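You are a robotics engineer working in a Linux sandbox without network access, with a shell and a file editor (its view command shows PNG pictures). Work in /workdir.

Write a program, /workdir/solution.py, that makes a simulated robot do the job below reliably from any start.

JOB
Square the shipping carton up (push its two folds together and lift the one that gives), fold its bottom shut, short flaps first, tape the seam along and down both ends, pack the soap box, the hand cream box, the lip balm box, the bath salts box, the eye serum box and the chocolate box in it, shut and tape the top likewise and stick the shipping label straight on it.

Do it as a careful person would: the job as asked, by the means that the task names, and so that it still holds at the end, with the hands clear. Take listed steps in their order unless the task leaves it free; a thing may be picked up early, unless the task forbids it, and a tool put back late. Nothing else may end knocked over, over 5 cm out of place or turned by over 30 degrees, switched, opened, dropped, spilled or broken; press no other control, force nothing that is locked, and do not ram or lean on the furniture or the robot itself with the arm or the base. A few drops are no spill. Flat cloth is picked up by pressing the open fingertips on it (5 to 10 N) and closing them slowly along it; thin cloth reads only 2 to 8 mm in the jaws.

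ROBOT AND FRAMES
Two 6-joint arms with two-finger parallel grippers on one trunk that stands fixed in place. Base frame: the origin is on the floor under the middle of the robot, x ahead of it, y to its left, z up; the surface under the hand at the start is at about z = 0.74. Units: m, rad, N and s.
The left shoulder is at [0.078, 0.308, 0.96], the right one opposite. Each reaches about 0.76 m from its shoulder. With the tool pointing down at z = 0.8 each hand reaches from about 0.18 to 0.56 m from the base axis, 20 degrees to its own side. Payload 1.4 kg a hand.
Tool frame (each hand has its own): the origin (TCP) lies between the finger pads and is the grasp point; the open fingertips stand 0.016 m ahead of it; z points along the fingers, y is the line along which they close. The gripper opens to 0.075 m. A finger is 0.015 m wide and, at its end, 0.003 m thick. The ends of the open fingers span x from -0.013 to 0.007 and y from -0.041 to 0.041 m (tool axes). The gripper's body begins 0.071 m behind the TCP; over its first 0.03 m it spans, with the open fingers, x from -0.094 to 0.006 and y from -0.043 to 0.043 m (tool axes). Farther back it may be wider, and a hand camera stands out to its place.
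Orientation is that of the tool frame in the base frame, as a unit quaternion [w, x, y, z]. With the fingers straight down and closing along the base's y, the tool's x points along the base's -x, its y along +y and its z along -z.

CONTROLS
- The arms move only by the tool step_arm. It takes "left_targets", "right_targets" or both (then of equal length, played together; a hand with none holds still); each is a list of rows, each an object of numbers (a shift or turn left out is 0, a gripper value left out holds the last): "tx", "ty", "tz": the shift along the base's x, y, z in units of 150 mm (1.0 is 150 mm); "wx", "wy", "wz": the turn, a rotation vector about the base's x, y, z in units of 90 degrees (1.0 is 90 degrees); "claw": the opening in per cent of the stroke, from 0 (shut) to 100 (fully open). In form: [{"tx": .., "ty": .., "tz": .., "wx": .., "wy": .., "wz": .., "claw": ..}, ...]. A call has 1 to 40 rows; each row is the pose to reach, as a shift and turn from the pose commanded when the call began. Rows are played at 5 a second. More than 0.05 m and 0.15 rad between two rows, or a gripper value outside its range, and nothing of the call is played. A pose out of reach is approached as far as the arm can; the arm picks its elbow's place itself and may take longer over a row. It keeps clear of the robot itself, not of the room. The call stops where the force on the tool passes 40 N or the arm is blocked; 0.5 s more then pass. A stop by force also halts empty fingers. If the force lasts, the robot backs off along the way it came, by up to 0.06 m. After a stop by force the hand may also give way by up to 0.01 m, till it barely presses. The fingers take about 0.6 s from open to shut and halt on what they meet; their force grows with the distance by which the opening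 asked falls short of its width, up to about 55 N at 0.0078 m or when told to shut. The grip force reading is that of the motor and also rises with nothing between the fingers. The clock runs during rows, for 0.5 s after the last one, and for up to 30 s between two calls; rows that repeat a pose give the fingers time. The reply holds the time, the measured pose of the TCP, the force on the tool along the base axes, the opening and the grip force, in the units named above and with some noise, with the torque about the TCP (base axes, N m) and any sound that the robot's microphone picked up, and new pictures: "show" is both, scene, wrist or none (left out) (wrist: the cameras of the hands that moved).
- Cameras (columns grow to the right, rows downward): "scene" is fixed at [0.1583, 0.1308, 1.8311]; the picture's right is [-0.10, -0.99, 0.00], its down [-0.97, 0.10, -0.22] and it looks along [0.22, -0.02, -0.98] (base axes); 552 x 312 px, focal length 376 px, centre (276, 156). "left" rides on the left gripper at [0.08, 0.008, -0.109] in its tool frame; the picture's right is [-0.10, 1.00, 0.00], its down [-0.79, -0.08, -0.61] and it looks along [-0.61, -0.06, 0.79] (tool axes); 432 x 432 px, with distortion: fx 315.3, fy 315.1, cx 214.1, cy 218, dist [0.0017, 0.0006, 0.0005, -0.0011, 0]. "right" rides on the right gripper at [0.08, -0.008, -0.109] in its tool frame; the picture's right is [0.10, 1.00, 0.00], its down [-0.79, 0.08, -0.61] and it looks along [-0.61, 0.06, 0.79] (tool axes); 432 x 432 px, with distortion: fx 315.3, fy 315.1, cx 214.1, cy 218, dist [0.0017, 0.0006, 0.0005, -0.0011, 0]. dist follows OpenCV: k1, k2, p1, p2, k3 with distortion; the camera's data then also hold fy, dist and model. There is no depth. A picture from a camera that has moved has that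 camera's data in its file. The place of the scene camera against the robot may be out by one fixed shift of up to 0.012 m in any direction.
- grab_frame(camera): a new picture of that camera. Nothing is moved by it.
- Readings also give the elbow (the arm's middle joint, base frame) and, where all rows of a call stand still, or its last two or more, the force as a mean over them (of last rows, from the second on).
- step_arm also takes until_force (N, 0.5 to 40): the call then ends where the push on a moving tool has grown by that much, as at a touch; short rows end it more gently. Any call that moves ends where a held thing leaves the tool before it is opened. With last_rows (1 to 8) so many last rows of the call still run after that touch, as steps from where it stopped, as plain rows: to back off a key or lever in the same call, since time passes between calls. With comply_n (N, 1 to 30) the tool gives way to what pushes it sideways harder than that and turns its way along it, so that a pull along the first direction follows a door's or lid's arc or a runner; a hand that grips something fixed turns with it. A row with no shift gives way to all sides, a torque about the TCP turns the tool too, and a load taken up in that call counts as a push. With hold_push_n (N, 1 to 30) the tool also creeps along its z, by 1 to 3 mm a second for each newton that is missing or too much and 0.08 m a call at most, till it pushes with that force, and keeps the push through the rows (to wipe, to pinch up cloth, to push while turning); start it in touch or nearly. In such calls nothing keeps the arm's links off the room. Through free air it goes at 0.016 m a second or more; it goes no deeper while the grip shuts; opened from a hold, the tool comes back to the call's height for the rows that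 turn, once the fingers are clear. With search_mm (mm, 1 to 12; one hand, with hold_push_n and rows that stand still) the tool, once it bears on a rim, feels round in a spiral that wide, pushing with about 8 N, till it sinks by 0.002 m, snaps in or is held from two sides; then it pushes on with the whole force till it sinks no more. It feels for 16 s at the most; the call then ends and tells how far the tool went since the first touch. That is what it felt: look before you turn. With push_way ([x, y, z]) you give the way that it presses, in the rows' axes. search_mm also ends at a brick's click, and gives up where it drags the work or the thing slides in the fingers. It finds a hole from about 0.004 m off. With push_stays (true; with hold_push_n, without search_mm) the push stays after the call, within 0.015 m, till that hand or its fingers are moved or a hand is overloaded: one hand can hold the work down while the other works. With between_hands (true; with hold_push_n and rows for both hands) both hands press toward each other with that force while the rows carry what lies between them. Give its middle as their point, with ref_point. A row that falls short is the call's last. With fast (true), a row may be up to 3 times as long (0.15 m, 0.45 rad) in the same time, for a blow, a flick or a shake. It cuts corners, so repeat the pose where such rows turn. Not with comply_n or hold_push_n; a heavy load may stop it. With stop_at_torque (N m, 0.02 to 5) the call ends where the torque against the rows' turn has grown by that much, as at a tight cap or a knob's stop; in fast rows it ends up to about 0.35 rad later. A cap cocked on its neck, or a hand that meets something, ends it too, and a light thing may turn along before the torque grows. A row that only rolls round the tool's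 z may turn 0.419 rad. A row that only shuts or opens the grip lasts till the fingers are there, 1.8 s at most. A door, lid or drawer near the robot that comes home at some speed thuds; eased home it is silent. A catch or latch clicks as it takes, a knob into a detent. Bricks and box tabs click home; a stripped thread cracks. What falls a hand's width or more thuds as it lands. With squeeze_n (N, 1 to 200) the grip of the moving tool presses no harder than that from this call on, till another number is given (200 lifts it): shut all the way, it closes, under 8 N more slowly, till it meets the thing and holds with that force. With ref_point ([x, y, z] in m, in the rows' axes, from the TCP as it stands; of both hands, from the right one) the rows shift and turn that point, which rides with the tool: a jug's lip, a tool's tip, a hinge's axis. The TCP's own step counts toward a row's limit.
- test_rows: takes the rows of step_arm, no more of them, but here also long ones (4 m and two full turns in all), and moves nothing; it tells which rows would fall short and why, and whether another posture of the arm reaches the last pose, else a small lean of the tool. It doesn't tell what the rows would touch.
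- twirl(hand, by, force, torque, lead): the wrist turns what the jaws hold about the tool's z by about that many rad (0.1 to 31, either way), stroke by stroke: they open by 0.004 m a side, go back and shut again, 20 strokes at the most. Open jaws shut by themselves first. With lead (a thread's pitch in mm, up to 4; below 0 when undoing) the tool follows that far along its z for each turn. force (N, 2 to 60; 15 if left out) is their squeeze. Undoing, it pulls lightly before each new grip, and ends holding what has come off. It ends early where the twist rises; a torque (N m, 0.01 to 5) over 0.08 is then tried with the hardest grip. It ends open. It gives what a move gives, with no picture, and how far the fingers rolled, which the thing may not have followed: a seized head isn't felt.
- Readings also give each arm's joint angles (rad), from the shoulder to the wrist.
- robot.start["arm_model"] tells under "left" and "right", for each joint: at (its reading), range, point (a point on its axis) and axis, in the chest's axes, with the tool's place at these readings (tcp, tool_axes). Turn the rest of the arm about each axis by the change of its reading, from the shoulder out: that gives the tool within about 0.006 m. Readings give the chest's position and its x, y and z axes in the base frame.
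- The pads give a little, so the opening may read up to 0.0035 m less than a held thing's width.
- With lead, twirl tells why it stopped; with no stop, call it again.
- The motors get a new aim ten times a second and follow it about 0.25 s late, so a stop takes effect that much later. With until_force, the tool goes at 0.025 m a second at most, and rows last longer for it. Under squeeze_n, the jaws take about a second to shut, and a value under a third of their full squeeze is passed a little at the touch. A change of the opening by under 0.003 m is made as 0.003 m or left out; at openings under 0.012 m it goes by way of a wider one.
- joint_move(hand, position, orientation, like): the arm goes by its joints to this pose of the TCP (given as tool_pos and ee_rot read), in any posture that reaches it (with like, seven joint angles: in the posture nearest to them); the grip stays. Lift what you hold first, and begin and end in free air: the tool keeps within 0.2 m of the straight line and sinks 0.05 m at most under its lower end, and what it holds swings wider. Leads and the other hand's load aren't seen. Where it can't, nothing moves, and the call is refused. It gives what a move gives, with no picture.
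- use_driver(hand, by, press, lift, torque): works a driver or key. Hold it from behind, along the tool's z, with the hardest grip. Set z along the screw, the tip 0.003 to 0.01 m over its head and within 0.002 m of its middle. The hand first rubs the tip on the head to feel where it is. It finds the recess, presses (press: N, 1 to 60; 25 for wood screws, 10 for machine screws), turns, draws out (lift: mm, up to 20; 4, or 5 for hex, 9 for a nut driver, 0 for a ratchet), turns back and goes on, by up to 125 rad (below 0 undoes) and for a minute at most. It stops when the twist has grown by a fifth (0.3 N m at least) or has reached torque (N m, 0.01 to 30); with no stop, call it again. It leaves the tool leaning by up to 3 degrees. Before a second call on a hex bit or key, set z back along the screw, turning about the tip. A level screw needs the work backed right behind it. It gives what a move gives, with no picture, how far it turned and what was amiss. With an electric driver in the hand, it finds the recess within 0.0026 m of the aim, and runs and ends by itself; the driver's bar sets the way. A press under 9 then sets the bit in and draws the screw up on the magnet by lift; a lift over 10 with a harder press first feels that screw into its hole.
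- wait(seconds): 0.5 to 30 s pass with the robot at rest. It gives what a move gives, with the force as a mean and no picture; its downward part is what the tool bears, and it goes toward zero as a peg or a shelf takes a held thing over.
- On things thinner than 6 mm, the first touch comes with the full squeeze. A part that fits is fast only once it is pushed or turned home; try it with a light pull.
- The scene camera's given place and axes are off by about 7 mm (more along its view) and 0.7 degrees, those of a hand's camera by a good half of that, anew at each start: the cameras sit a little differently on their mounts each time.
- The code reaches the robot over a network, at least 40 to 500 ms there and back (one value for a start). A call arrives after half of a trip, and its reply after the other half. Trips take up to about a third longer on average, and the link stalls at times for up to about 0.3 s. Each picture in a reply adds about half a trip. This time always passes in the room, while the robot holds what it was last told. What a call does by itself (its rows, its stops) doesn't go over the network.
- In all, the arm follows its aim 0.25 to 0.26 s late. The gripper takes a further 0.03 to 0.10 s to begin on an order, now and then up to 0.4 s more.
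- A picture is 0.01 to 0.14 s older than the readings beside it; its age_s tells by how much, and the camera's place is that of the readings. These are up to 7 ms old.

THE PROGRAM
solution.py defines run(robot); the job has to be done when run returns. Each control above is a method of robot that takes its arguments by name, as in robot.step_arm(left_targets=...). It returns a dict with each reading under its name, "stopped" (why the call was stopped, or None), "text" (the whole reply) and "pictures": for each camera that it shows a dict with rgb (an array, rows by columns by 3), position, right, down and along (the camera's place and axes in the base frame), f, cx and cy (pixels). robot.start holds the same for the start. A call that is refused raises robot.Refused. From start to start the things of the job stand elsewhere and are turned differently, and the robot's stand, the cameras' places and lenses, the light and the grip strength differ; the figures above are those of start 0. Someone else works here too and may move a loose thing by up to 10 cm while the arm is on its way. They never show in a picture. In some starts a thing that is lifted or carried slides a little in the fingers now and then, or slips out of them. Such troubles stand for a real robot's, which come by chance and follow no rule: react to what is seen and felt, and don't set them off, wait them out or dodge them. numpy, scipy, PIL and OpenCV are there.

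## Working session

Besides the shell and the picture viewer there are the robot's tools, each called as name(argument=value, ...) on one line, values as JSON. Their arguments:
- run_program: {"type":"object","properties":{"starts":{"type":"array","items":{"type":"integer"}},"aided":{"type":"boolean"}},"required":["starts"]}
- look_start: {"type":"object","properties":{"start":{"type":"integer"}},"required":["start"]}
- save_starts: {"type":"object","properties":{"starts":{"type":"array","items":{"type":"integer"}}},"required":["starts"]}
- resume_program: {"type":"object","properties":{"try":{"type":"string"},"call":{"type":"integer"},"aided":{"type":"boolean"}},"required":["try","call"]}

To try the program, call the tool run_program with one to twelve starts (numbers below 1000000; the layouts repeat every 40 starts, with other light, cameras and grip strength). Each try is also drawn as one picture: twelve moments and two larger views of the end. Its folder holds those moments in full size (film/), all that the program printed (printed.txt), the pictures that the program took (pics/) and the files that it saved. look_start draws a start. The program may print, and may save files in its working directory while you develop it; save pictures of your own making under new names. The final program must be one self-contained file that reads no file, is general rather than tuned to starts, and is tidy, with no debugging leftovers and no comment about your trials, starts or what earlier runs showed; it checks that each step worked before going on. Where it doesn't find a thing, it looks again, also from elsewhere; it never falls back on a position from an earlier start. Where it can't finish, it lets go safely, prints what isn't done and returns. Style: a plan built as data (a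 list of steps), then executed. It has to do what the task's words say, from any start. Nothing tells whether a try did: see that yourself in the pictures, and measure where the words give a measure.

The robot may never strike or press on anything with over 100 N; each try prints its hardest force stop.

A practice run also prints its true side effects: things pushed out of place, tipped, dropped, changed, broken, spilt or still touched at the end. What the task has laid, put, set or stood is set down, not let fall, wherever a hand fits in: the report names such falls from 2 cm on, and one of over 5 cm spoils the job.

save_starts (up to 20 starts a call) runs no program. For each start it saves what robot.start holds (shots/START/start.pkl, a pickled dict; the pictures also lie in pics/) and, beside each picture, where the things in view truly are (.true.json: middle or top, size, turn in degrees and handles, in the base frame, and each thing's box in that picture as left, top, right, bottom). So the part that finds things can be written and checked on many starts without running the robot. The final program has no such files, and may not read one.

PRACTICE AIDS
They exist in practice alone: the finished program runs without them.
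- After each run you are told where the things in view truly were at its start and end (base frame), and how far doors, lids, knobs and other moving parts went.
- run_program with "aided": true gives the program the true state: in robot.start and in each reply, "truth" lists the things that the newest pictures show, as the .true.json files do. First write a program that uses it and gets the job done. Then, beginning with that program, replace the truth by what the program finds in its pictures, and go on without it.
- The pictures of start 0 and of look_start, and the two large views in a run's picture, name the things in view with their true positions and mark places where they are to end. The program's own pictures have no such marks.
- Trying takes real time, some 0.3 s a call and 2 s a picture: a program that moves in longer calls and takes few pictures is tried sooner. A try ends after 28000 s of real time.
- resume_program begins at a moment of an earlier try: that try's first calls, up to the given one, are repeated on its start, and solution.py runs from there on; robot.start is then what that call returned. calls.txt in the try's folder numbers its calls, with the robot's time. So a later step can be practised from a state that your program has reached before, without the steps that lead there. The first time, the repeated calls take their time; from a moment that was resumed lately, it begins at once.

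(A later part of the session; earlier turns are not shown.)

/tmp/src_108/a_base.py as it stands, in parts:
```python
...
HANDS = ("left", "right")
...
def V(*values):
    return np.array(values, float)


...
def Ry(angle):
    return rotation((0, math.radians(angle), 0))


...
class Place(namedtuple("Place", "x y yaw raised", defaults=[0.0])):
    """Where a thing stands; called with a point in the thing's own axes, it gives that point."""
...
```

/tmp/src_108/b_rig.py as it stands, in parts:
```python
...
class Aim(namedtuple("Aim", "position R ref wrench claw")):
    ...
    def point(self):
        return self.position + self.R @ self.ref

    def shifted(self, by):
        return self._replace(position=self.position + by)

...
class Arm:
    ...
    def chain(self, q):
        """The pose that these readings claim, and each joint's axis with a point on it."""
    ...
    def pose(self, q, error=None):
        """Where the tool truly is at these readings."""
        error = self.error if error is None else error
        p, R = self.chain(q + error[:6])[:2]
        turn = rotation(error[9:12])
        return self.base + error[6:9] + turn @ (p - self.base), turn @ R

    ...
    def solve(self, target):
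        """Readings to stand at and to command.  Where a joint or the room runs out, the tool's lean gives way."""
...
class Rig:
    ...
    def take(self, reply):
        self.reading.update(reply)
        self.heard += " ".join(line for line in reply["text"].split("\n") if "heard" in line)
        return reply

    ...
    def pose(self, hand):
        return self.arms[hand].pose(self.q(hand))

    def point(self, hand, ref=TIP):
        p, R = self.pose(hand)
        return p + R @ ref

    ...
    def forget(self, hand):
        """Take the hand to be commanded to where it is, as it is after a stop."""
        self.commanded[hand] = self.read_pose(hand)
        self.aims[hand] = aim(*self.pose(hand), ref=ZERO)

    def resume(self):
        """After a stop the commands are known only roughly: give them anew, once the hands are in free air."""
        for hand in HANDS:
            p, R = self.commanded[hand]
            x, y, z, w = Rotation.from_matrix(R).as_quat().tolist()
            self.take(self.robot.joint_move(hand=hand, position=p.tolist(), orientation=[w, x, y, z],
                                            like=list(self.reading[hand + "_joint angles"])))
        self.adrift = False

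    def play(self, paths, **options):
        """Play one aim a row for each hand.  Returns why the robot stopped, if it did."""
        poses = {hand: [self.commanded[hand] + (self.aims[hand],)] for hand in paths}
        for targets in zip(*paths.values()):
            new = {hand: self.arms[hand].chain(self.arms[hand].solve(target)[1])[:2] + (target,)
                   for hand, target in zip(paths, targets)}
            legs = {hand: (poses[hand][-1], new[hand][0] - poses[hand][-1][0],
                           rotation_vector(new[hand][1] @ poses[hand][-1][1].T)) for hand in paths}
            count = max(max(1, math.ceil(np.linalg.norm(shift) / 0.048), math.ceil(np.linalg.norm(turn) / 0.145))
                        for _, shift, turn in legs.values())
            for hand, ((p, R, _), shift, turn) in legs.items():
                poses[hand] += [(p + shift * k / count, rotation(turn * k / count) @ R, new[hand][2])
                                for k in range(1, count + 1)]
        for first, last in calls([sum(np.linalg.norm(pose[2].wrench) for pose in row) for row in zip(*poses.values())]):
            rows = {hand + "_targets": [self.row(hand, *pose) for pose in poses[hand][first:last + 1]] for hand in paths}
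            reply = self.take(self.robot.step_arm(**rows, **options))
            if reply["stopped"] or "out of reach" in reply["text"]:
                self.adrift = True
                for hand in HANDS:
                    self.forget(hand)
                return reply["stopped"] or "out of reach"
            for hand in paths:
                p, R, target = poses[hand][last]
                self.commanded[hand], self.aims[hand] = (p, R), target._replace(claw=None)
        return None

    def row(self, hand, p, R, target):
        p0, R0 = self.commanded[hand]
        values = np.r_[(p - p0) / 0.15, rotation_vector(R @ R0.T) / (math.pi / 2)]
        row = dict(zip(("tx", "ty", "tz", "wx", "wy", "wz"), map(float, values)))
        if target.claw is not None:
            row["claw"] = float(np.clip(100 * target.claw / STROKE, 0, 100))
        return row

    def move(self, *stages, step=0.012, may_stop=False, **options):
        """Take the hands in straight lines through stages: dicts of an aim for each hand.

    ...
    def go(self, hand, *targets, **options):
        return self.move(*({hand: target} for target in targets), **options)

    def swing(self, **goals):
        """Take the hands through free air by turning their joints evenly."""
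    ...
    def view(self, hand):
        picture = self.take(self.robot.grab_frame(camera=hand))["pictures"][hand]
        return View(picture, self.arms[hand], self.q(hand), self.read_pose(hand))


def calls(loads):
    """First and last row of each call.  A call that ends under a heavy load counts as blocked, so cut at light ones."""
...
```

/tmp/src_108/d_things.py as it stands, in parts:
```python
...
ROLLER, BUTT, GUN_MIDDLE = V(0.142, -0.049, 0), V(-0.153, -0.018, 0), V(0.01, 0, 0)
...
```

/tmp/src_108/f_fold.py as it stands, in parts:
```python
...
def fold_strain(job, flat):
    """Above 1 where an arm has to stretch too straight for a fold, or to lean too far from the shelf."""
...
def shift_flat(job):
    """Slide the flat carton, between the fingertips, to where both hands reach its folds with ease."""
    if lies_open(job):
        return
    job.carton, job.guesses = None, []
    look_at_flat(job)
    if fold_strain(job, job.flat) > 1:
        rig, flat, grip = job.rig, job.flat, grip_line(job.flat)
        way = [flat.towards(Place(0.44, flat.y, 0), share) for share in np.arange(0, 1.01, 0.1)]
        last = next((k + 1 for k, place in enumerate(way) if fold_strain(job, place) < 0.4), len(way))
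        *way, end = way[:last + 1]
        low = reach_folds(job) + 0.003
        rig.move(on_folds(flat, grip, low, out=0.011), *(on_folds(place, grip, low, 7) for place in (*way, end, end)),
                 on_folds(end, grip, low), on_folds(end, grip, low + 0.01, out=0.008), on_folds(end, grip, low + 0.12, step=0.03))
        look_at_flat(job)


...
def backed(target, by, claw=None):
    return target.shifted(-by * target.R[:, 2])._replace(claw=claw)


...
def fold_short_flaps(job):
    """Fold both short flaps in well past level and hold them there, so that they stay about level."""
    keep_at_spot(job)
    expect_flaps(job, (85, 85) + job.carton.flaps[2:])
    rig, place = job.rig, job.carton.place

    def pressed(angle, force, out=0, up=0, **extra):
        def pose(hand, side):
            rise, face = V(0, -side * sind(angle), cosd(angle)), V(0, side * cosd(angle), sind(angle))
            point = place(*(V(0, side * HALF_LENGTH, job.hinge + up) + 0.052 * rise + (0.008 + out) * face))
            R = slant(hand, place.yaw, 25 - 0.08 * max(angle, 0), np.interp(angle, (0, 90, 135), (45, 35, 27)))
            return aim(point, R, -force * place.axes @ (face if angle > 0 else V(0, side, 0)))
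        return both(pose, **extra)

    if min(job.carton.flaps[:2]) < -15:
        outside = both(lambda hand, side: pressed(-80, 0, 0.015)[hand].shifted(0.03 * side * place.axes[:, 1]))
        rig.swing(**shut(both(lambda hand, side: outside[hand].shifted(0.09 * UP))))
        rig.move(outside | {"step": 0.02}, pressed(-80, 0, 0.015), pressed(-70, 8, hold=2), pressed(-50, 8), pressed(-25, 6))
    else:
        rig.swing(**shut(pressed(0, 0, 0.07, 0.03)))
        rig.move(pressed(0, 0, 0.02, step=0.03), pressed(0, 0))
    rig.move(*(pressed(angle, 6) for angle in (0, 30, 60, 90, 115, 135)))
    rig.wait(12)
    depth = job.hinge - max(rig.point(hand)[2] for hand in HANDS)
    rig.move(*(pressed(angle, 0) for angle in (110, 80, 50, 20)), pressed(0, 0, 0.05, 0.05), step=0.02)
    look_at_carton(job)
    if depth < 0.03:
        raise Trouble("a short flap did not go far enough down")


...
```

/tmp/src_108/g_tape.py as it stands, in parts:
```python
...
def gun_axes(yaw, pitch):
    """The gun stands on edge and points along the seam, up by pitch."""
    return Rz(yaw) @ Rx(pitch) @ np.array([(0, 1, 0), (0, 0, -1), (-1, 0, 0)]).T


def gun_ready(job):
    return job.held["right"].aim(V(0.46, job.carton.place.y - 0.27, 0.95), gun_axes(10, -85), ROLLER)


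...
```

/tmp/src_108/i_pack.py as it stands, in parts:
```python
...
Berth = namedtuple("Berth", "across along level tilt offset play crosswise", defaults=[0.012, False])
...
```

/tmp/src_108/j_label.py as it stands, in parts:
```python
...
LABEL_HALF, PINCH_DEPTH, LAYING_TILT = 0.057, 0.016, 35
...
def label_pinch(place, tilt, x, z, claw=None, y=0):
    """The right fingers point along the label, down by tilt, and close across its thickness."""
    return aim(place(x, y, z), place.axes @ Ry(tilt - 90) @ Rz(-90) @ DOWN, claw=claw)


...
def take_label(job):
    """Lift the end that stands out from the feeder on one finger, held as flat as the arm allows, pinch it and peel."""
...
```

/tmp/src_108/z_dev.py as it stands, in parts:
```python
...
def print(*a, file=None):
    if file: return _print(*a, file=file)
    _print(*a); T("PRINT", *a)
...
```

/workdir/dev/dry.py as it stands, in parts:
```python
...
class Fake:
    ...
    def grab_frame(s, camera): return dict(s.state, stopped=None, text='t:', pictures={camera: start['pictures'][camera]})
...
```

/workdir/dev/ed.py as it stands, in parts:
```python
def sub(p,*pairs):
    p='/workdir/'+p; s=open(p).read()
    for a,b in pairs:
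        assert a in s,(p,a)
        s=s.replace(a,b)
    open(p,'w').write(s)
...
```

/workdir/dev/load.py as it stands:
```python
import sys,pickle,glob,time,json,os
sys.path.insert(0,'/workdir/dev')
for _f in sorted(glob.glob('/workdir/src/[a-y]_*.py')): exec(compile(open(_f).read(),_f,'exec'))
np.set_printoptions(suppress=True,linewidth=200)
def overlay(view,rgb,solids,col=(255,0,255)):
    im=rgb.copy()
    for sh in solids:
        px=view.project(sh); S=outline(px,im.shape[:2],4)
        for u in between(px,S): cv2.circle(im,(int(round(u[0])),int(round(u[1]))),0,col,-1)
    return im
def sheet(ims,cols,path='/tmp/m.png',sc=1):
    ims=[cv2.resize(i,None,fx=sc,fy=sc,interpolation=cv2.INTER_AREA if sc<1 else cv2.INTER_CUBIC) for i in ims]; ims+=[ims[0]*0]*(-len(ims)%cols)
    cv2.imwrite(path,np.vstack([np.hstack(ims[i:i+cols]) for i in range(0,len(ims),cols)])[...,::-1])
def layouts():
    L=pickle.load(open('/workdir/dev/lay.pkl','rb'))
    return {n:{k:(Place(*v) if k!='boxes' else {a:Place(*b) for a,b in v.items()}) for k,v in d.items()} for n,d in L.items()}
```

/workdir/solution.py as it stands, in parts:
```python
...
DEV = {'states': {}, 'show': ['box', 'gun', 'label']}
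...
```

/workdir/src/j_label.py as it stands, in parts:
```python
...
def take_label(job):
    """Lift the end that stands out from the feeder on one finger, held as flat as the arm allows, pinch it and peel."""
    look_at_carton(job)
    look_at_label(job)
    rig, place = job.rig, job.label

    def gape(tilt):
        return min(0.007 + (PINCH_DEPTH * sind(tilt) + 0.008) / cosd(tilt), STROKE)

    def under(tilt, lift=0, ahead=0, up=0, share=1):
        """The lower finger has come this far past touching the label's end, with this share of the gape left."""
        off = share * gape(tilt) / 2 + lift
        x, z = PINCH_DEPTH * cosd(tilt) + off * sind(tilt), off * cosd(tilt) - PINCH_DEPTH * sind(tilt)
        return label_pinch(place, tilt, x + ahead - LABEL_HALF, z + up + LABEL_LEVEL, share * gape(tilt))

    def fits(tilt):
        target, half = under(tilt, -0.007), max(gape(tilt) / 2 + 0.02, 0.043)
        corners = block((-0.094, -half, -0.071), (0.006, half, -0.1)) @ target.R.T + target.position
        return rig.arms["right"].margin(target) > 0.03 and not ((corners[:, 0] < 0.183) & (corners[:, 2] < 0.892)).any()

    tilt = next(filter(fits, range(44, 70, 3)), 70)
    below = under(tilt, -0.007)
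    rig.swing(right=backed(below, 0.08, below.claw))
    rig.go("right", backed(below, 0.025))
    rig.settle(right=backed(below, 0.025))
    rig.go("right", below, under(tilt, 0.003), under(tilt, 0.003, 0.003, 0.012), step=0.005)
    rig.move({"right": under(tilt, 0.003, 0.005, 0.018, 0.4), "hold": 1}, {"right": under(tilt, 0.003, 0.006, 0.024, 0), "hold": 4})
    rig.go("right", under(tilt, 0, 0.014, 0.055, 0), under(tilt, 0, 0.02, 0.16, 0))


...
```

```bash
cd /workdir && cat src/i_pack.py; cat src/z_dev.py
```

```text
# ---------------------------------------------------------------- packing

# Where each box goes: how far across and along the carton, and how high above its floor.  The ends take one layer only,
# since the short flaps dip in there.  The hand is nearly as long as the carton, hence the grasp's tilt and offset.
Berth = namedtuple("Berth", "across along level tilt offset play crosswise", defaults=[0.012, False])
BERTHS = {"soap box": Berth(0.032, 0.047, 0, 0, -0.014), "hand cream box": Berth(0.038, -0.051, 0, 8, 0.026),
          "lip balm box": Berth(0.044, -0.001, 0.03, 4, 0, 0.008), "bath salts box": Berth(-0.033, -0.045, 0, 8, 0.02),
          "eye serum box": Berth(-0.033, 0.05, 0, 0, -0.016), "chocolate box": Berth(-0.021, 0, 0.032, 0, 0.02, 0.012, True)}
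FLOOR = 2 * CARD_THICKNESS
HAND_OUTLINE = np.array([(x, side * y, z) for x, y, z in ((-0.094, 0.05, -0.08), (-0.045, 0.055, -0.1), (0.006, 0.05, -0.1),
                                                          (0.06, 0.02, -0.12), (0.11, 0.02, -0.135)) for side in (1, -1)])
SPREAD_CARTON = block((-0.08, -0.178, 0), (0.08, 0.178, 0))


def box_grasp(tilt, offset):
    return Grasp(Ry(-tilt) @ DOWN, V(-offset, 0, 0.025), TABLE)


def packing_grasp(box):
    return box_grasp(*BERTHS[box.name][3:5])


def reaches(job, target):
    return job.rig.arms["left"].margin(target) > 0.03 and np.allclose(clear_of_shelf(target).R, target.R)


def grasp_for(job, box, place):
    """The grasp for packing if the arm reaches the box so, else the most upright one that it can take."""
    grasps = [packing_grasp(box)] + [box_grasp(tilt, np.clip(tilt / 60, -0.3, 0.25) * box.length)
                                     for tilt in sorted(range(-39, 49, 3), key=abs)]
    return next((grasp for grasp in grasps if all(reaches(job, grasp.lying(place, up)) for up in (0, 0.02))), grasps[-1])


def hand_room(job, grasp, place):
    """How far the hand that takes a box at this place is from the carton with its flaps spread."""
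    target, carton = grasp.lying(place), job.carton.place if job.hinge == HINGE_TOP_UP else job.spot._replace(yaw=10)
    return gap(HAND_OUTLINE @ target.R.T + target.position, carton.carry(SPREAD_CARTON))


def free_place(job, box, held):
    """Where the box can lie within easy reach: on the known part of the table, or else on a box that is packed later."""
    rest = [other for other in BOXES if other != box]
    solids = [job.boxes[other.name].carry(box_solid(other)) for other in rest]
    solids += [] if job.carton else [job.flat.carry(block((-0.124, -FOLD - 0.04, 0), (0.124, FOLD + 0.04, 0.01)))]
    rim = np.array([(x * (box.length / 2 + 0.005), y * (box.width / 2 + 0.02), 0) for x in (-1, -0.5, 0, 0.5, 1) for y in (-1, 0, 1)])
    wanted, (x0, x1, y1) = packing_grasp(box), job.bench

    def merit(place):
        if not reaches(job, held.lying(place)):
            return -9
        rooms = [hand_room(job, grasp, place) - 0.01 for grasp in (held, wanted)]
        rooms += [gap(place.carry(rim), solid) for solid in solids if not place.raised or solid[:, 2].max() > place.raised + 0.011]
        return (min(*rooms, 5 * min(rooms), 0.015) + 0.015 * reaches(job, wanted.lying(place, 0.04)) - 0.012 * bool(place.raised)
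                - 0.02 * place.distance(Place(0.4, 0.38, 0)) - 0.00005 * abs(place.yaw))

    grid = itertools.product(np.arange(x0, x1, 0.015), np.arange(y1, 0.26, -0.015), (-20, 0, 20))
    tops = [job.boxes[other.name]._replace(raised=other.height) for other in rest
            if BOXES.index(other) > BOXES.index(box) and not job.boxes[other.name].raised]
    return max([Place(*place) for place in grid] + tops, key=merit)


def is_inside(job, place):
    return job.hinge == HINGE_TOP_UP and place.distance(job.carton.place) < 0.1


def sees_box(job, box, views, region, levels):
    """Find the box in these views: flat at one of these levels, or else on its side or its end at the lowest."""
    side, end = box._replace(width=box.height, height=box.width), Box(box.name, box.width, box.height, box.length, box.colour)
    fits = []
    for shape, level in [(box, level) for level in levels] + [(side, min(levels)), (end, min(levels))]:
        fit = find_box(views, shape, region, level)
        if found(fit, 35) and (level == min(levels) or any(other.distance(Place(*fit.x)) < 0.065 and other.raised < level
                                                          for name, other in job.boxes.items() if name != box.name)):
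            fits.append((fit.share + 0.1 * (not fits), shape, Place(*fit.x[:2], wrap(fit.x[2], 180), level)))
            if fits[0][0] > 1:
                break
    if fits:
        _, job.shapes[box.name], job.boxes[box.name] = max(fits)
    return bool(fits)


def sees_box_inside(job, box):
    """Find the carton, then look into it from above and find the box."""
    look_at_carton(job)
    job.rig.swing(right=job.rig.home("right"))
    views = []
    for x, y, roll in ((-0.09, 0, 45), (-0.04, 0.04, 60)):
        views += look(job.rig, left=(job.carton.place(x, y, 1.14), job.carton.place(z=0.8), roll))
        levels = sorted({FLOOR + level for level in (0, BERTHS[box.name].level or 0.03)}, reverse=BERTHS[box.name].level > 0)
        if sees_box(job, box, views, around(job.carton.place, 0.11), levels):
            return is_inside(job, job.boxes[box.name])
    return False


def look_at_box(job, box):
    """Find the box anew; if it lies outside the carton, end with the open fingers over it."""
    rig = job.rig
    for chances in range(3, -1, -1):
        old = job.boxes[box.name]
        if not is_inside(job, old):
            rig.swing(left=backed(grasp_for(job, box, old).lying(old, 0.03), 0.12, STROKE))
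            if sees_box(job, box, [rig.view("left")], around(old, 0.12), sorted({old.raised, 0}, reverse=True)):
                new = job.boxes[box.name]
                if not chances or new.distance(old) < 0.01 and abs(new.yaw - old.yaw) < 10:
                    return
                continue
        if job.hinge == HINGE_TOP_UP and sees_box_inside(job, box):
            return
        if not any(sees_box(job, box, views["left"][-3:], BOX_REGION, (0, 0.03)) for views in survey(job, ["left"])):
            break
    raise Trouble(f"the {box.name} is not to be seen")


def topple(job, box):
    """Draw a fingertip over the top of a box that stands on its side or its end, so that it falls flat where there is room."""
    place, shape = job.boxes[box.name], job.shapes[box.name]
    inside, half = is_inside(job, place), shape.width / 2
    others = [job.boxes[other.name].carry(box_solid(other)) for other in BOXES if other != box]
    others += [] if inside else [(job.carton.place if job.carton else job.flat).carry(SPREAD_CARTON)]

    def room(way):
        landing = place.carry(block((-shape.length / 2, way * half, 0), (shape.length / 2, way * (half + shape.height), 0)))
        middle = job.carton.place if inside else Place(0.44, 0.38, 0)
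        return min(0.01, *(gap(landing, other) for other in others)) - (0.5 if inside else 0.1) * math.dist(landing.mean(0), middle())

    def tipped(angle, force, up=0):
        top = V(0, way * half, TABLE + place.raised + up) + Rx(-way * angle) @ V(0, -way * 0.007, shape.height)
        return aim(place(*top), slant("left", 0, 15, 0), -force * UP, claw=0)

    way = max((1, -1), key=room)
    job.rig.swing(left=tipped(0, 0, 0.17 - shape.height))
    job.rig.go("left", tipped(0, 0, 0.012), step=0.02)
    job.rig.settle(left=tipped(0, 0, 0.012))
    job.rig.go("left", tipped(0, 0), tipped(0, 2.5), tipped(20, 2), tipped(45, 1), tipped(55, 0, 0.02), step=0.005)
    job.rig.go("left", tipped(55, 0, 0.15), step=0.025)


def find_flat_box(job, box):
    for _ in range(3):
        look_at_box(job, box)
        if job.shapes[box.name] == box:
            return
        topple(job, box)
    raise Trouble(f"the {box.name} does not lie flat")


def holds_box(rig, box):
    return abs(rig.opening("left") + 0.0015 - box.width) < 0.005


def check_hold(rig, box):
    if not holds_box(rig, box):
        raise Trouble(f"the {box.name} slipped out")


def close_on_box(job, box, grasp, target, opening):
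    rig = job.rig
    rig.move({"left": backed(target, 0.04, opening), "step": 0.02}, {"left": target}, step=0.008)
    rig.settle(left=target)
    rig.grip("left", 0, squeeze_n=25)
    if not holds_box(rig, box):
        rig.grip("left", opening, squeeze_n=200)
        raise Trouble(f"the {box.name} is not between the fingers")
    job.held["left"] = grasp


def pick_box(job, box):
    place = job.boxes[box.name]
    grasp = grasp_for(job, box, place)
    close_on_box(job, box, grasp, grasp.lying(place), box.width + 0.02)
    job.rig.go("left", grasp.lying(place, 0.03))


def set_down(job, box, target, gape):
    rig, above = job.rig, target.shifted(0.012 * UP)
    rig.go("left", above)
    rig.settle(left=above)
    check_hold(rig, box)
    rig.go("left", rig.aims["left"].shifted(-0.016 * UP), step=0.005)
    rig.grip("left", box.width + gape, squeeze_n=200)
    del job.held["left"]


def put_aside(job, box):
    """Lay the box that is held at a free place."""
    rig, grasp = job.rig, job.held["left"]
    place = free_place(job, box, grasp)
    rise = max(TABLE + 0.075 + max(other.raised for other in (place, *job.boxes.values())) - rig.point("left")[2], 0)
    lifted = rig.aims["left"].shifted(rise * UP)
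    rig.go("left", lifted, grasp.lying(place, lifted.position[2] - grasp.lying(place).position[2]), step=0.025)
    set_down(job, box, grasp.lying(place), 0.016)
    job.boxes[box.name] = place
    rig.go("left", backed(rig.aims["left"], 0.06), step=0.02)


def crowding(job):
    """The boxes that could not be picked up once the carton stands at its spot."""
    return [box for box in BOXES if hand_room(job, grasp_for(job, box, job.boxes[box.name]), job.boxes[box.name]) < 0.004]


def clear_spot(job):
    for box in crowding(job):
        if "left" not in job.held:
            find_flat_box(job, box)
            pick_box(job, box)
        put_aside(job, box)


def berth_of(job, box):
    berth, carton = BERTHS[box.name], job.carton.place
    return Place(*carton(berth.across, berth.along)[:2], carton.yaw - 90 * (not berth.crosswise), FLOOR + berth.level)


def in_berth(job, box):
    """Whether the box lies where it belongs; it may lie less exactly where setting it right has not worked."""
    place, berth, leeway = job.boxes[box.name], berth_of(job, box), max(1, 0.4 + 0.3 * job.failures)
    across, along, _ = (place() - berth()) @ job.carton.place.axes
    return job.shapes[box.name] == box and max(abs(across) / 0.012, abs(along) / BERTHS[box.name].play,
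                                               abs(wrap(place.yaw - berth.yaw, 180)) / 12) < leeway


def way_in(job, box, grasp, place, taking=False):
    """Aims that lead from over the carton to the box at this place in it.

    The fingers slant towards the wall, since they are thick at the root.  They set a box down on its inner edge,
    and take one with their tips evenly about its top.
    """
    carton, crosswise = job.carton.place, BERTHS[box.name].crosswise
    across, along, _ = (place() - carton()) @ carton.axes
    lean = 0 if crosswise else 13 * np.clip(across / 0.02, -1, 1)
    pivot = V(0, 0, box.height) if taking else V(0, -np.sign(lean) * box.width / 2, 0)
    shaft = Place(*carton(across * crosswise, 0.2 * along)[:2], place.yaw)
    return [grasp.lying(shaft, up) for up in (0.165, place.raised + 0.095)] + [
        grasp.aim(place(*pivot) + (TABLE + up) * UP, place.axes @ Rx(lean), pivot, weight=0) for up in (0.045, 0)]


def fetch(job, box):
    """Take the box as its berth needs, by way of a free place if it lies out of reach for that, and hold it over the carton."""
    rig, grasp, place, berth = job.rig, packing_grasp(box), job.boxes[box.name], berth_of(job, box)
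    if is_inside(job, place):
        over, *further, target = way_in(job, box, grasp, place._replace(yaw=berth.yaw + wrap(place.yaw - berth.yaw, 180)), True)
        rig.swing(left=over._replace(claw=box.width + 0.014))
        rig.go("left", *further, step=0.015)
        close_on_box(job, box, grasp, target, box.width + 0.014)
        rig.go("left", *further[::-1], over, step=0.015)
        return
    pick_box(job, box)
    if not np.allclose(job.held["left"].axes, grasp.axes):
        put_aside(job, box)
        find_flat_box(job, box)
        pick_box(job, box)
    rig.go("left", grasp.lying(job.boxes[box.name]._replace(raised=0.165)),
           grasp.lying(Place(*job.carton.place(0, 0.2)[:2], mix(berth.yaw, 0, 0.3), 0.17)), step=0.025)


def pack(job, box):
    rig = job.rig
    rig.swing(right=rig.home("right"))
    if "left" in job.held:
        put_aside(job, box)
    find_flat_box(job, box)
    if in_berth(job, box):
        return
    fetch(job, box)
    place = berth_of(job, box)
    over, *further, target = way_in(job, box, job.held["left"], place)
    rig.go("left", over, step=0.025)
    check_hold(rig, box)
    job.boxes[box.name] = place
    rig.go("left", *further, step=0.015)
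    set_down(job, box, target, 0.007)
    rig.move({"left": backed(target, 0.04)}, {"left": further[0], "step": 0.02}, {"left": over, "step": 0.025})


def is_packed(job, box):
    return sees_box_inside(job, box) and in_berth(job, box)




# ================================================================ dev harness
import pickle as _pk, io as _io, zlib as _zl, base64 as _b64, traceback as _tb
np.set_printoptions(suppress=True, linewidth=200)
def T(*a):
    with open("trace.txt", "a") as f: print(*a, file=f)
class _P(_pk.Pickler):
    def persistent_id(s, o):
        if isinstance(o, type) and globals().get(o.__name__) is o: return o.__name__
        if isinstance(o, Spy): return "SPY"
class _U(_pk.Unpickler):
    def persistent_load(s, n): return globals()[n]
def truth_line(tr, only=None):
    out = []; fl = []
    for t in tr or []:
        n = t["name"]
        if n.startswith("shipping carton") and "now" in t: w = n.split()[2:4]; fl.append(w[0][0].upper() + w[1][0] + f"{t['now']:g}")
        elif n == "shipping carton": out.append(f"C{t['centre']} y{t['yaw']:g} t{t['tilt']}")
        elif n == "shipping carton inside": out.append(f"in{t['top']}")
        elif only and any(k in n for k in only) and "centre" in t: out.append(f"{n.split()[-1 if 'box' not in n else 0]}{t['centre']} y{t.get('yaw')} t{t.get('tilt')}")
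    return " ".join(out + sorted(fl))
class Spy:
    def __init__(s, robot): s.r = robot; s.start = robot.start; s.Refused = robot.Refused; s.n = 0; s.t = robot.start.get("t", 0); s.truth = None
    def __getattr__(s, name):
        def call(**k):
            try: rep = getattr(s.r, name)(**k)
            except s.Refused as e: T("REFUSED", str(e)[:200]); raise
            s.n += 1; s.t = rep.get("t", s.t); s.truth = rep.get("truth")
            extra = [l[:140] for l in rep["text"].split("\n") if not l.startswith(("t:", "left_", "right_", "left joints", "right joints", "chest", "truth", "stops so far", "picture"))]
            if name == "grab_frame": T(f"[{s.n}] {k['camera']} t={s.t:.0f}", truth_line(s.truth, DEV.get("show")))
            elif extra: T(f"[{s.n}] NOTE", extra)
            with open("log.pkl", "ab") as f: _pk.dump(dict(n=s.n, call=name, **{a: v for a, v in rep.items() if a != "pictures"}), f)
            return rep
        return call
_play, _move, _locate, _fit_arms = Rig.play, Rig.move, locate, fit_arms
def play(s, paths, **o):
    r = _play(s, paths, **o); line = f"[{s.robot.n}] t={s.robot.t:.0f}"
    for h, path in paths.items():
        a = path[-1]; p, R = s.pose(h); give = max(np.degrees(np.linalg.norm(rotation_vector(s.arms[h].pose(s.arms[h].solve(t)[0])[1] @ t.R.T))) for t in path)
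        line += f" | {h[0]} {(p + R @ a.ref).round(3)} e{((p + R @ a.ref - a.point) * 1000).round(0)} r{np.degrees(np.linalg.norm(rotation_vector(R @ a.R.T))):.0f} F{V(*s.reading[h + '_contact_force']).round(0)} op{s.opening(h) * 1000:.0f}" + (f" GIVE{give:.0f}" if give > 2 else "")
    T(line.replace(". ", " ").replace(".]", "]"), r or "")
    return r
def move(s, *stages, **o):
    if not DEV.get("watching") or not DEV.get("since", 0) <= s.robot.n < DEV.get("until", 9999): return _move(s, *stages, **o)
    k = DEV.get("split", 99)
    for i in range(0, len(stages), k):
        r = _move(s, *stages[i:i + k], **o); s.robot.grab_frame(camera="scene")
        if r: return r
def locate(*a, **k):
    f = _locate(*a, **k); T("    fit", None if f.x is None else f.x.round(3), f"share {f.share:.2f} n {f.count}"); return f
def fit_arms(*a):
    f = _fit_arms(*a); T("    arms", f.x[:3].round(3), f"share {f.share:.2f} n {f.count}", np.degrees(f.x[3:9]).round(1), np.degrees(f.x[21:27]).round(1)); return f
Rig.play, Rig.move = play, move
_print = print
def print(*a, file=None):
    if file: return _print(*a, file=file)
    _print(*a); T("PRINT", *a)
_attempt, _slippage, _tape_shows = attempt, slippage, tape_shows
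class Stop(BaseException): pass
def slippage(job):
    r = _slippage(job); g = job.held["right"]; p, R = job.rig.pose("right"); note = ""
    t = next((t for t in SPY.truth or [] if "gun" in t["name"] and "centre" in t), None)
    if t:
        true = (V(*t["centre"]) - p) @ R; seen = (V(0, 0, 0.003) - g.at) @ g.axes; note = f"true {(true * 1000).round(0)} seen {(seen * 1000).round(0)}"
    T("    GRASP", r if r is None else (r * (1000, 1000, 1)).round(1), note); return r
def tape_shows(*a):
    r = _tape_shows(*a); T("    TAPE", r.round(2)); return r
def attempt(job, step):
    k = next((i for i, s in enumerate(PLAN) if s is step), None)
    if k is not None and k >= DEV.get("stop", 99): raise Stop
    T(f"==== {k} {step.name}"); DEV["watching"] = k in DEV.get("watch", ())
    ok = _attempt(job, step)
    if ok and k is not None:
        job.rig.reading.pop("pictures", None); b = _io.BytesIO(); _P(b).dump((k + 1, SPY.n, job))
        with open(f"state_{k + 1}.txt", "w") as f: f.write(f"{SPY.n} {round(SPY.t, 2)} " + _b64.b64encode(_zl.compress(b.getvalue())).decode())
    return ok
def run(robot):
    global SPY
    SPY = Spy(robot); first = 0
    if DEV["states"]:
        loaded = [_U(_io.BytesIO(_zl.decompress(_b64.b64decode(b)))).load() for b in DEV["states"].values()]
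        first, SPY.n, job = min(loaded, key=lambda e: sum(np.abs(np.subtract(e[2].rig.reading[k], robot.start[k])).sum() for k in ("left_joint angles", "right_joint angles") if k in robot.start))
        for k, v in Job(SPY).__dict__.items(): job.__dict__.setdefault(k, v)
        for k, v in Rig(SPY).__dict__.items(): job.rig.__dict__.setdefault(k, v)
        if "hinge" in job.__dict__:
            job.carton = job.carton and job.carton._replace(hinge=min((HINGE_BOTTOM_UP, HINGE_TOP_UP), key=lambda h: abs(h - job.__dict__["hinge"]))); del job.__dict__["hinge"]
            job.held = {"right": job.grasp} if job.grasp else {}; job.bare = set(HANDS); job.parking = job.gun if first > 7 else None
            if job.carton: job.boxes = {b.name: job.boxes.get(b.name) or berth_of(job, b) for b in BOXES}
            first -= first > 7
    else: job = Job(SPY)
    first += DEV.get("shift", 0)
    if "at" in DEV:
        job.rig.reading.update(robot.start); SPY.n = DEV["at"]; job.rig.adrift = True
        for h in HANDS: job.rig.forget(h)
    if "before" in DEV: DEV["before"](job)
    try:
        if "at" in DEV: attempt(job, Step("withdraw", withdraw))
        rest = execute(job, first)
        if rest: print("FAILED", rest[0].name); attempt(job, Step("let go", let_go))
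        else: print("ok", SPY.n, round(SPY.t))
    except Stop: print("stopped", SPY.n, round(SPY.t))
    except Exception: T(_tb.format_exc()); print(_tb.format_exc()[-200:]); return
    if "after" in DEV: DEV["after"](job)
```

```bash
cd /workdir && grep -n -i "blocked" runs/109_start184/trace.txt | cut -c1-330 | head -40; python3 - <<'E'
import pickle
f=open('runs/109_start184/log.pkl','rb')
k=0
while True:
    try: r=pickle.load(f)
    except EOFError: break
    if r.get('stopped'):
        k+=1
        if k in (1,3,4): print(r['n'], r['call'], repr(r['stopped']), '|', [l for l in r['text'].split('\n') if not l.startswith(('left_','right_','truth','chest'))][:6])
E
```

```text
190:[139] NOTE ['stopped in row 6 (right hand): the arm was blocked; the commanded pose is now the measured one']
191:[139] t=361 | r [ 0.433 -0.16   0.916] e[-27  -9 -34] r7 F[ 1  0 -3] op22 stopped in row 6 (right hand): the arm was blocked; the commanded pose is now the measured one
192:PRINT tape the bottom from one end: the move was stopped: stopped in row 6 (right hand): the arm was blocked; the commanded pose is now the measured one
195:[142] NOTE ['stopped in row 19 (right hand): the arm was blocked; the commanded pose is now the measured one']
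196:[142] t=370 | l [0.175 0.214 1.074] e[1 0 0] r0 F[ 1  0 -1] op75 | r [ 0.465 -0.15   0.944] e[ 5  1 -6] r1 F[ 0 -0 -4] op22 stopped in row 19 (right hand): the arm was blocked; the commanded pose is now the measured one
197:PRINT withdraw: the move was stopped: stopped in row 19 (right hand): the arm was blocked; the commanded pose is now the measured one
216:[155] NOTE ['heard: snap', 'stopped in row 2 (right hand): the arm was blocked; the commanded pose is now the measured one']
217:[155] t=402 | r [0.348 0.245 0.898] e[-5  0 -9] r1 F[ 0 -0 -2] op22 stopped in row 2 (right hand): the arm was blocked; the commanded pose is now the measured one
218:PRINT tape the bottom from one end: the move was stopped: stopped in row 2 (right hand): the arm was blocked; the commanded pose is now the measured one
279:[196] NOTE ['stopped in row 19 (right hand): the arm was blocked; the commanded pose is now the measured one']
280:[196] t=515 | r [ 0.43  -0.18   0.921] e[-30  -5 -29] r7 F[-0 -0 -4] op22 stopped in row 19 (right hand): the arm was blocked; the commanded pose is now the measured one
281:PRINT turn the carton round: the move was stopped: stopped in row 19 (right hand): the arm was blocked; the commanded pose is now the measured one
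284:[199] NOTE ['stopped in row 20 (right hand): the arm was blocked; the commanded pose is now the measured one']
285:[199] t=524 | l [0.175 0.213 1.074] e[ 0 -0  0] r1 F[-0  1  0] op75 | r [ 0.463 -0.175  0.945] e[ 3  1 -5] r1 F[ 1  0 -4] op22 stopped in row 20 (right hand): the arm was blocked; the commanded pose is now the measured one
286:PRINT withdraw: the move was stopped: stopped in row 20 (right hand): the arm was blocked; the commanded pose is now the measured one
294:[206] NOTE ['stopped in row 22 (right hand): the arm was blocked; the commanded pose is now the measured one']
295:[206] t=550 | r [ 0.43  -0.179  0.919] e[-30  -4 -31] r7 F[-0  0 -3] op22 stopped in row 22 (right hand): the arm was blocked; the commanded pose is now the measured one
296:PRINT turn the carton round: the move was stopped: stopped in row 22 (right hand): the arm was blocked; the commanded pose is now the measured one
299:[209] NOTE ['stopped in row 20 (right hand): the arm was blocked; the commanded pose is now the measured one']
300:[209] t=559 | l [0.175 0.213 1.074] e[ 0 -0 -1] r1 F[-1  1  0] op75 | r [ 0.463 -0.174  0.945] e[ 3  1 -5] r1 F[ 1  0 -3] op22 stopped in row 20 (right hand): the arm was blocked; the commanded pose is now the measured one
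301:PRINT withdraw: the move was stopped: stopped in row 20 (right hand): the arm was blocked; the commanded pose is now the measured one
359:[248] NOTE ['heard: rip, rip, snap', 'stopped in row 15 (right hand): the arm was blocked; the commanded pose is now the measured one']
360:[248] t=685 | r [0.391 0.225 0.91 ] e[ -7  -8 -19] r3 F[-0 -2 -1] op22 stopped in row 15 (right hand): the arm was blocked; the commanded pose is now the measured one
361:PRINT tape the bottom from the other end: the move was stopped: stopped in row 15 (right hand): the arm was blocked; the commanded pose is now the measured one
364:[251] NOTE ['stopped in row 19 (right hand): the arm was blocked; the commanded pose is now the measured one']
365:[251] t=694 | l [0.175 0.214 1.076] e[0 0 1] r1 F[-0  1  0] op75 | r [ 0.44  -0.163  0.93 ] e[-20   2 -20] r6 F[ 1 -0 -3] op22 stopped in row 19 (right hand): the arm was blocked; the commanded pose is now the measured one
366:PRINT withdraw: the move was stopped: stopped in row 19 (right hand): the arm was blocked; the commanded pose is now the measured one
1308:[670] NOTE ['stopped in row 11 (left hand): the arm was blocked; the commanded pose is now the measured one']
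1309:[670] t=1598 | l [0.385 0.382 0.867] e[-2 -2 -5] r1 F[-4 -0 -1] op31 GIVE4 stopped in row 11 (left hand): the arm was blocked; the commanded pose is now the measured one
1310:PRINT pack the eye serum box: the move was stopped: stopped in row 11 (left hand): the arm was blocked; the commanded pose is now the measured one
1582:[871] NOTE ['stopped in row 24 (right hand): the arm was blocked; the commanded pose is now the measured one']
1583:[871] t=2063 | r [ 0.429 -0.173  0.919] e[-31  -7 -31] r7 F[ 1  0 -4] op22 stopped in row 24 (right hand): the arm was blocked; the commanded pose is now the measured one
1584:PRINT turn the carton round: the move was stopped: stopped in row 24 (right hand): the arm was blocked; the commanded pose is now the measured one
1587:[874] NOTE ['stopped in row 14 (right hand): the arm was blocked; the commanded pose is now the measured one']
1588:[874] t=2070 | l [0.176 0.214 1.073] e[ 2  0 -1] r1 F[-0 -1  1] op75 | r [ 0.465 -0.167  0.944] e[ 5  0 -6] r1 F[-0  0 -3] op22 stopped in row 14 (right hand): the arm was blocked; the commanded pose is now the measured one
1589:PRINT withdraw: the move was stopped: stopped in row 14 (right hand): the arm was blocked; the commanded pose is now the measured one
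1597:[881] NOTE ['stopped in row 24 (right hand): the arm was blocked; the commanded pose is now the measured one']
1598:[881] t=2098 | r [ 0.429 -0.172  0.917] e[-31  -5 -33] r7 F[-1  0 -4] op22 stopped in row 24 (right hand): the arm was blocked; the commanded pose is now the measured one
1599:PRINT turn the carton round: the move was stopped: stopped in row 24 (right hand): the arm was blocked; the commanded pose is now the measured one
1602:[884] NOTE ['stopped in row 14 (right hand): the arm was blocked; the commanded pose is now the measured one']
139 step_arm 'stopped in row 6 (right hand): the arm was blocked; the commanded pose is now the measured one' | ['t: 360.8', "right joints allow a turn about the tool's z of: [1.92, -2.094]", 'stops so far: 1', 'stopped in row 6 (right hand): the arm was blocked; the commanded pose is now the measured one']
155 step_arm 'stopped in row 2 (right hand): the arm was blocked; the commanded pose is now the measured one' | ['t: 402.4', "right joints allow a turn about the tool's z of: [1.571, -2.443]", 'heard: snap', 'stops so far: 3', 'stopped in row 2 (right hand): the arm was blocked; the commanded pose is now the measured one']
196 step_arm 'stopped in row 19 (right hand): the arm was blocked; the commanded pose is now the measured one' | ['t: 514.7', "right joints allow a turn about the tool's z of: [1.92, -2.094]", 'stops so far: 4', 'stopped in row 19 (right hand): the arm was blocked; the commanded pose is now the measured one']
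```

```bash
cd /workdir && grep -h -i -o "the arm was blocked[^']*\|the force[^']*" runs/10[5-9]_start*/trace.txt | sed 's/[0-9.]\+/N/g' | sort | uniq -c | sort -rn | head; grep -c -i "blocked" runs/10[5-9]_start*/trace.txt | grep -v ":0"; cat dev/build.py
```

```text
     60 the arm was blocked; the commanded pose is now the measured one
      8 the force on the tool passed its limit at N N (the readings are from after the stop); the commanded pose is now the measured one
      6 the arm was blocked (hand on something outside); the commanded pose is now the measured one
      4 the force on the tool passed its limit at N N (the readings are from after the stop); the commanded pose is 
runs/109_start156/trace.txt:3
runs/109_start174/trace.txt:6
runs/109_start184/trace.txt:54
runs/109_start186/trace.txt:3
"""build.py [final] [stop=N] [watch=a,b] [split=k] [show=box,gun] [tries=n] [from=RUN_START:STEP ...] [extra=file]"""
import sys,glob,py_compile
src=''.join(open(f).read() for f in sorted(glob.glob('/workdir/src/[a-y]_*.py')))
if 'final' not in sys.argv:
    D={'states':{}}; extra=''
    for a in sys.argv[1:]:
        k,v=a.split('=')
        if k=='from':
            run,step=v.split(':'); r,_,st=run.partition('_'); d=glob.glob(f'/workdir/runs/{int(r):03d}_start{st or "*"}')[0]; n,t,b=open(f'{d}/state_{step}.txt').read().split(); D['states'][float(t)]=b; print('resume',d.split('/')[-1],'call',n)
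        elif k=='watch': D[k]=[int(x) for x in v.split(',')]
        elif k=='show': D[k]=v.split(',')
        elif k=='extra': extra+=open(v).read()
        elif k=='tries': extra+=f'\nTRIES = {v}\n'
        else: D[k]=int(v)
    src+=f'\nDEV = {D!r}\n'+open('/workdir/src/z_dev.py').read()+extra
open('/workdir/solution.py','w').write(src); py_compile.compile('/workdir/solution.py',doraise=True); print(len(src.split('\n')),'lines')
```

```bash
cd /workdir && grep -n "^ *139\|^ *155\|^ *142" runs/109_start184/calls.txt | cut -c1-200; grep -n "GUN_WEIGHT\b.*=\|LABEL_LEVEL.*=" src/d_things.py src/a_base.py | head -3
python3 - <<'E'
exec(open('/workdir/dev/ed.py').read())
sub('src/b_rig.py',
('''        """After a stop the commands are known only roughly: give them anew, once the hands are in free air."""
        for hand in HANDS:
            p, R = self.commanded[hand]
            x, y, z, w = Rotation.from_matrix(R).as_quat().tolist()
            self.take(self.robot.joint_move(hand=hand, position=p.tolist(), orientation=[w, x, y, z],
                                            like=list(self.reading[hand + "_joint angles"])))
        self.adrift = False
''','''        """After a stop the commands are known only roughly: give them anew, once the hands are in free air."""
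        self.adrift = False
        for hand in HANDS:
            p, R = self.commanded[hand]
            x, y, z, w = Rotation.from_matrix(R).as_quat().tolist()
            if self.take(self.robot.joint_move(hand=hand, position=p.tolist(), orientation=[w, x, y, z],
                                               like=list(self.reading[hand + "_joint angles"])))["stopped"]:
                self.slacken()

    def slacken(self):
        """Take the hands to have stopped at their aims, and to be commanded there with no wrench."""
        self.adrift = True
        self.commanded = {hand: arm.chain(arm.solve(self.aims[hand])[0])[:2] for hand, arm in self.arms.items()}

    def stand_lightly_at_aims(self):
        return all(np.linalg.norm(target.wrench[:3]) < 8 and np.linalg.norm(self.point(hand, target.ref) - target.point) < 0.055
                   for hand, target in self.aims.items())
'''),
('''            if reply["stopped"] or "out of reach" in reply["text"]:
                self.adrift = True
                for hand in HANDS:
                    self.forget(hand)
                return reply["stopped"] or "out of reach"
            for hand in paths:
                p, R, target = poses[hand][last]
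                self.commanded[hand], self.aims[hand] = (p, R), target._replace(claw=None)
        return None
''','''            for hand in paths:
                p, R, target = poses[hand][last]
                self.commanded[hand], self.aims[hand] = (p, R), target._replace(claw=None)
            stopped = reply["stopped"] or ("out of reach" if "out of reach" in reply["text"] else "")
            # A hand that ends a call low under what it carries is reported as blocked.
            if (last == len(loads) - 1 and f"row {last - first + 1} " in stopped and "blocked;" in stopped
                    and self.stand_lightly_at_aims()):
                self.slacken()
            elif stopped:
                self.adrift = True
                for hand in HANDS:
                    self.forget(hand)
                return stopped
        return None
'''),
('''        for first, last in calls([sum(np.linalg.norm(pose[2].wrench) for pose in row) for row in zip(*poses.values())]):
''','''        loads = [sum(np.linalg.norm(pose[2].wrench) for pose in row) for row in zip(*poses.values())]
        for first, last in calls(loads):
'''))
sub('src/g_tape.py',
('V(0.46, job.carton.place.y - 0.27, 0.95), gun_axes(10, -85), ROLLER)','V(0.38, job.carton.place.y - 0.27, 0.97), Ry(25) @ gun_axes(10, -85), ROLLER)'))
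sub('src/i_pack.py',
('Berth(0.044, -0.001, 0.03','Berth(0.044, -0.004, 0.03'),('Berth(-0.021, 0, 0.032','Berth(-0.021, -0.004, 0.032'))
sub('src/f_fold.py',
('if fold_strain(job, job.flat) > 1:','if fold_strain(job, job.flat) > 0.75:'),
('rig.move(*(pressed(angle, 6) for angle in (0, 30','rig.move(*(pressed(angle, 6 + 2 * min(job.failures, 3)) for angle in (0, 30'),
('    if depth < 0.03:\n','    if depth < 0.03 and job.failures < 4:\n'))
sub('src/j_label.py',
('''    rig.swing(right=backed(below, 0.08, below.claw))
    rig.go("right", backed(below, 0.025))
''','''    start = backed(below, 0.08, below.claw)
    rig.swing(right=start.shifted(V(1, 0, 0.6) * np.clip(0.28 - start.point[0], 0, 0.1)))
    rig.go("right", start, backed(below, 0.025))
'''))
E
cat > /tmp/lab36.py <<'E'

def _after(job):
    global look_at_carton
    look_at_carton = lambda job: None
    try:
        take_label(job)
        job.rig.view("right")
        job.rig.swing(right=label_pinch(Place(0.42,0.05,105), LAYING_TILT, 0.02, 0.98))
        job.rig.robot.grab_frame(camera="scene")
    except Trouble as t: print(t)
DEV["after"] = _after
E
python3 dev/lint.py; python3 dev/build.py stop=2 extra=/tmp/lab36.py show=label
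```

```text
139:139 360.8 s step_arm
142:142 369.7 s step_arm
155:155 402.4 s step_arm
src/d_things.py:138:ROLLER_RADIUS, GUN_WEIGHT = 0.012, 4.3
src/d_things.py:167:LABEL_LEVEL = 0.815
2394 lines
```

run_program(starts=[36], aided=true)

```text
start 36: the program ran to its end; ended at 77 s after 33 calls; force stops 0; side effects: none; picture: runs/111_start36/film.png
truly, at the start (base frame, m): soap box middle [0.26, 0.433, 0.754], turned -80.0 degrees; shipping carton inside top [0.369, 0.231, 0.818], turned -120.0 degrees; hand cream box middle [0.25, 0.535, 0.755], turned -87.0 degrees; lip balm box middle [0.388, 0.446, 0.752], turned -66.0 degrees; bath salts box middle [0.377, 0.553, 0.756], turned -55.0 degrees; eye serum box middle [0.502, 0.381, 0.756], turned -103.0 degrees; chocolate box middle [0.503, 0.547, 0.751], turned -77.0 degrees; shipping label middle [0.252, -0.309, 0.815], turned -96.0 degrees; shipping carton back wall middle [0.329, 0.08, 0.751], turned to 178.0 degrees (shut 90.0, open 0.0); shipping carton back bottom flap middle [0.255, 0.124, 0.751], turned to 0.0 degrees (shut 90.0, open 0.0); shipping carton back top flap middle [0.404, 0.037, 0.751], turned to 0.0 degrees (shut 90.0, open 0.0); shipping carton front bottom flap middle [0.33, 0.253, 0.742], turned to 0.0 degrees (shut 90.0, open 0.0); shipping carton left wall middle [0.423, 0.24, 0.748], turned to 2.0 degrees (shut 90.0, open 0.0); shipping carton left bottom flap middle [0.352, 0.282, 0.748], turned to 0.0 degrees (shut 90.0, open 0.0); shipping carton front top flap middle [0.479, 0.166, 0.742], turned to 0.0 degrees (shut 90.0, open 0.0); shipping carton left top flap middle [0.494, 0.198, 0.748], turned to 0.0 degrees (shut 90.0, open 0.0)
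truly, at the end (base frame, m): shipping carton middle [0.405, 0.21, 0.742], turned -120.0 degrees; shipping carton inside top [0.369, 0.231, 0.818], turned -120.0 degrees; bath salts box middle [0.377, 0.553, 0.756], turned -55.0 degrees; eye serum box middle [0.502, 0.381, 0.756], turned -103.0 degrees; chocolate box middle [0.503, 0.547, 0.751], turned -77.0 degrees; shipping label middle [0.252, -0.309, 0.815], turned -96.0 degrees; label feeder middle [0.278, -0.312, 0.777], turned -96.0 degrees; shipping carton left wall middle [0.423, 0.24, 0.748], turned to 2.0 degrees (shut 90.0, open 0.0); shipping carton left bottom flap middle [0.352, 0.282, 0.748], turned to 0.0 degrees (shut 90.0, open 0.0); shipping carton front bottom flap middle [0.33, 0.253, 0.742], turned to 0.0 degrees (shut 90.0, open 0.0); shipping carton left top flap middle [0.494, 0.198, 0.748], turned to 0.0 degrees (shut 90.0, open 0.0); blue tape gun middle [0.448, -0.159, 0.769], turned 0.0 degrees; shipping carton front top flap middle [0.479, 0.166, 0.742], turned to 0.0 degrees (shut 90.0, open 0.0); carton leaflet middle [0.674, 0.196, 0.873], turned -88.0 degrees; tester mirror middle [0.478, -0.575, 0.806], turned -90.0 degrees; shipping carton back wall middle [0.329, 0.08, 0.751], turned to 178.0 degrees (shut 90.0, open 0.0)
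truly, parts that move: shipping carton back wall turns from 90 (shut) to 0 (open) degrees: 178 at the start, 178 to 178 on the way, 178 at the end; shipping carton back bottom flap turns from 90 (shut) to 0 (open) degrees: 0 at the start, 0 to 0 on the way, 0 at the end; shipping carton back top flap turns from 90 (shut) to 0 (open) degrees: 0 at the start, 0 to 0 on the way, 0 at the end; shipping carton front bottom flap turns from 90 (shut) to 0 (open) degrees: 0 at the start, 0 to 0 on the way, 0 at the end; shipping carton left wall turns from 90 (shut) to 0 (open) degrees: 2 at the start, 2 to 2 on the way, 2 at the end; shipping carton left bottom flap turns from 90 (shut) to 0 (open) degrees: 0 at the start, 0 to 0 on the way, 0 at the end; shipping carton front top flap turns from 90 (shut) to 0 (open) degrees: 0 at the start, 0 to 0 on the way, 0 at the end; shipping carton left top flap turns from 90 (shut) to 0 (open) degrees: 0 at the start, 0 to 0 on the way, 0 at the end
stopped 29 63
the move was stopped: out of reach
```

```bash
cd /workdir && tail -12 runs/111_start36/trace.txt | cut -c1-400; cat dev/rv.py
```

```text
    fit [ 0.355 -0.448  0.831] share 0.23 n 24
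    fit [  0.53   -0.463 -89.958] share 0.20 n 27
    fit [ 0.249 -0.306 -5.975] share 0.80 n 77
PRINT stopped 29 63
[30] t=67 | r [ 0.187 -0.252  0.977] e[1 1 1] r1 F[1 0 1] op75 
[31] right t=67 C[0.405, 0.21, 0.742] y-120 t0 in[0.369, 0.231, 0.818] label[0.252, -0.309, 0.815] y-96.0 t0 feeder[0.278, -0.312, 0.777] y-96.0 t0 Fb0 Ft0 Lb0 Lt0 Lw2
    fit [ 0.327 -0.422  0.887] share 0.35 n 19
    fit [ 0.251 -0.305 -4.998] share 1.00 n 78
[32] t=75 | r [ 0.28  -0.302  0.934] e[ 0 -1  1] r0 F[-0  0  0] op75 
[33] NOTE ["right hand out of reach, approached as far as the arm can: row 7 (row 7: the arm would meet the robot's body; short by 0.007 m and 0.0 rad)"]
[33] t=77 | r [ 0.219 -0.302  0.897] e[-0  1 63] r0 F[0 0 2] op75 out of reach
PRINT the move was stopped: out of reach
"""views of a run, rebuilt offline with the calibrated arms of its state file"""
exec(open('/workdir/dev/load.py').read())
import pickle as _pk, io as _io, zlib as _zl, base64 as _b64
class _U(_pk.Unpickler):
    def persistent_load(s,n): return None if n=='SPY' else globals()[n]
def rundir(r):
    a,_,st=str(r).partition('_'); return glob.glob(f'/workdir/runs/{int(a):03d}_start{st or "*"}')[0]
def state(r,k=None):
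    d=rundir(r); fs=sorted(glob.glob(d+'/state_*.txt'),key=lambda f:int(f.split('_')[-1][:-4])); f=fs[-1] if k is None else f'{d}/state_{k}.txt'
    return _U(_io.BytesIO(_zl.decompress(_b64.b64decode(open(f).read().split()[2])))).load()[2]
def log(r):
    out=[]; f=open(rundir(r)+'/log.pkl','rb')
    while True:
        try: out.append(_pk.load(f))
        except EOFError: return out
def views(r,job=None):
    """dict n -> (view, rgb, truth)"""
    d=rundir(r); job=job or state(r); L=log(r); files=sorted(glob.glob(d+'/pics/*.png'),key=lambda f:int(os.path.basename(f).split('_')[0])); files=[f for f in files if not os.path.basename(f).startswith('000')]
    grabs=[]; rd={}
    for e in L:
        rd.update(e)
        if e['call']=='grab_frame': grabs.append(dict(rd))
    files=files[-len(grabs):]; out={}
    for f,e in zip(files,grabs):
        h=f[:-4].split('_')[-1]
        if h=='scene': continue
        pic=json.load(open(f[:-4]+'.json')); pic['rgb']=cv2.imread(f)[...,::-1].copy()
        w,x,y,z=e[h+'_ee_rot']; v=View(pic,job.rig.arms[h],np.delete(e[h+'_joint angles'],2),(V(*e[h+'_tool_pos']),Rotation.from_quat([x,y,z,w]).as_matrix())); v.rgb=pic['rgb']; v.truth=e.get('truth'); v.file=f; out[e['n']]=v
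    return out
```

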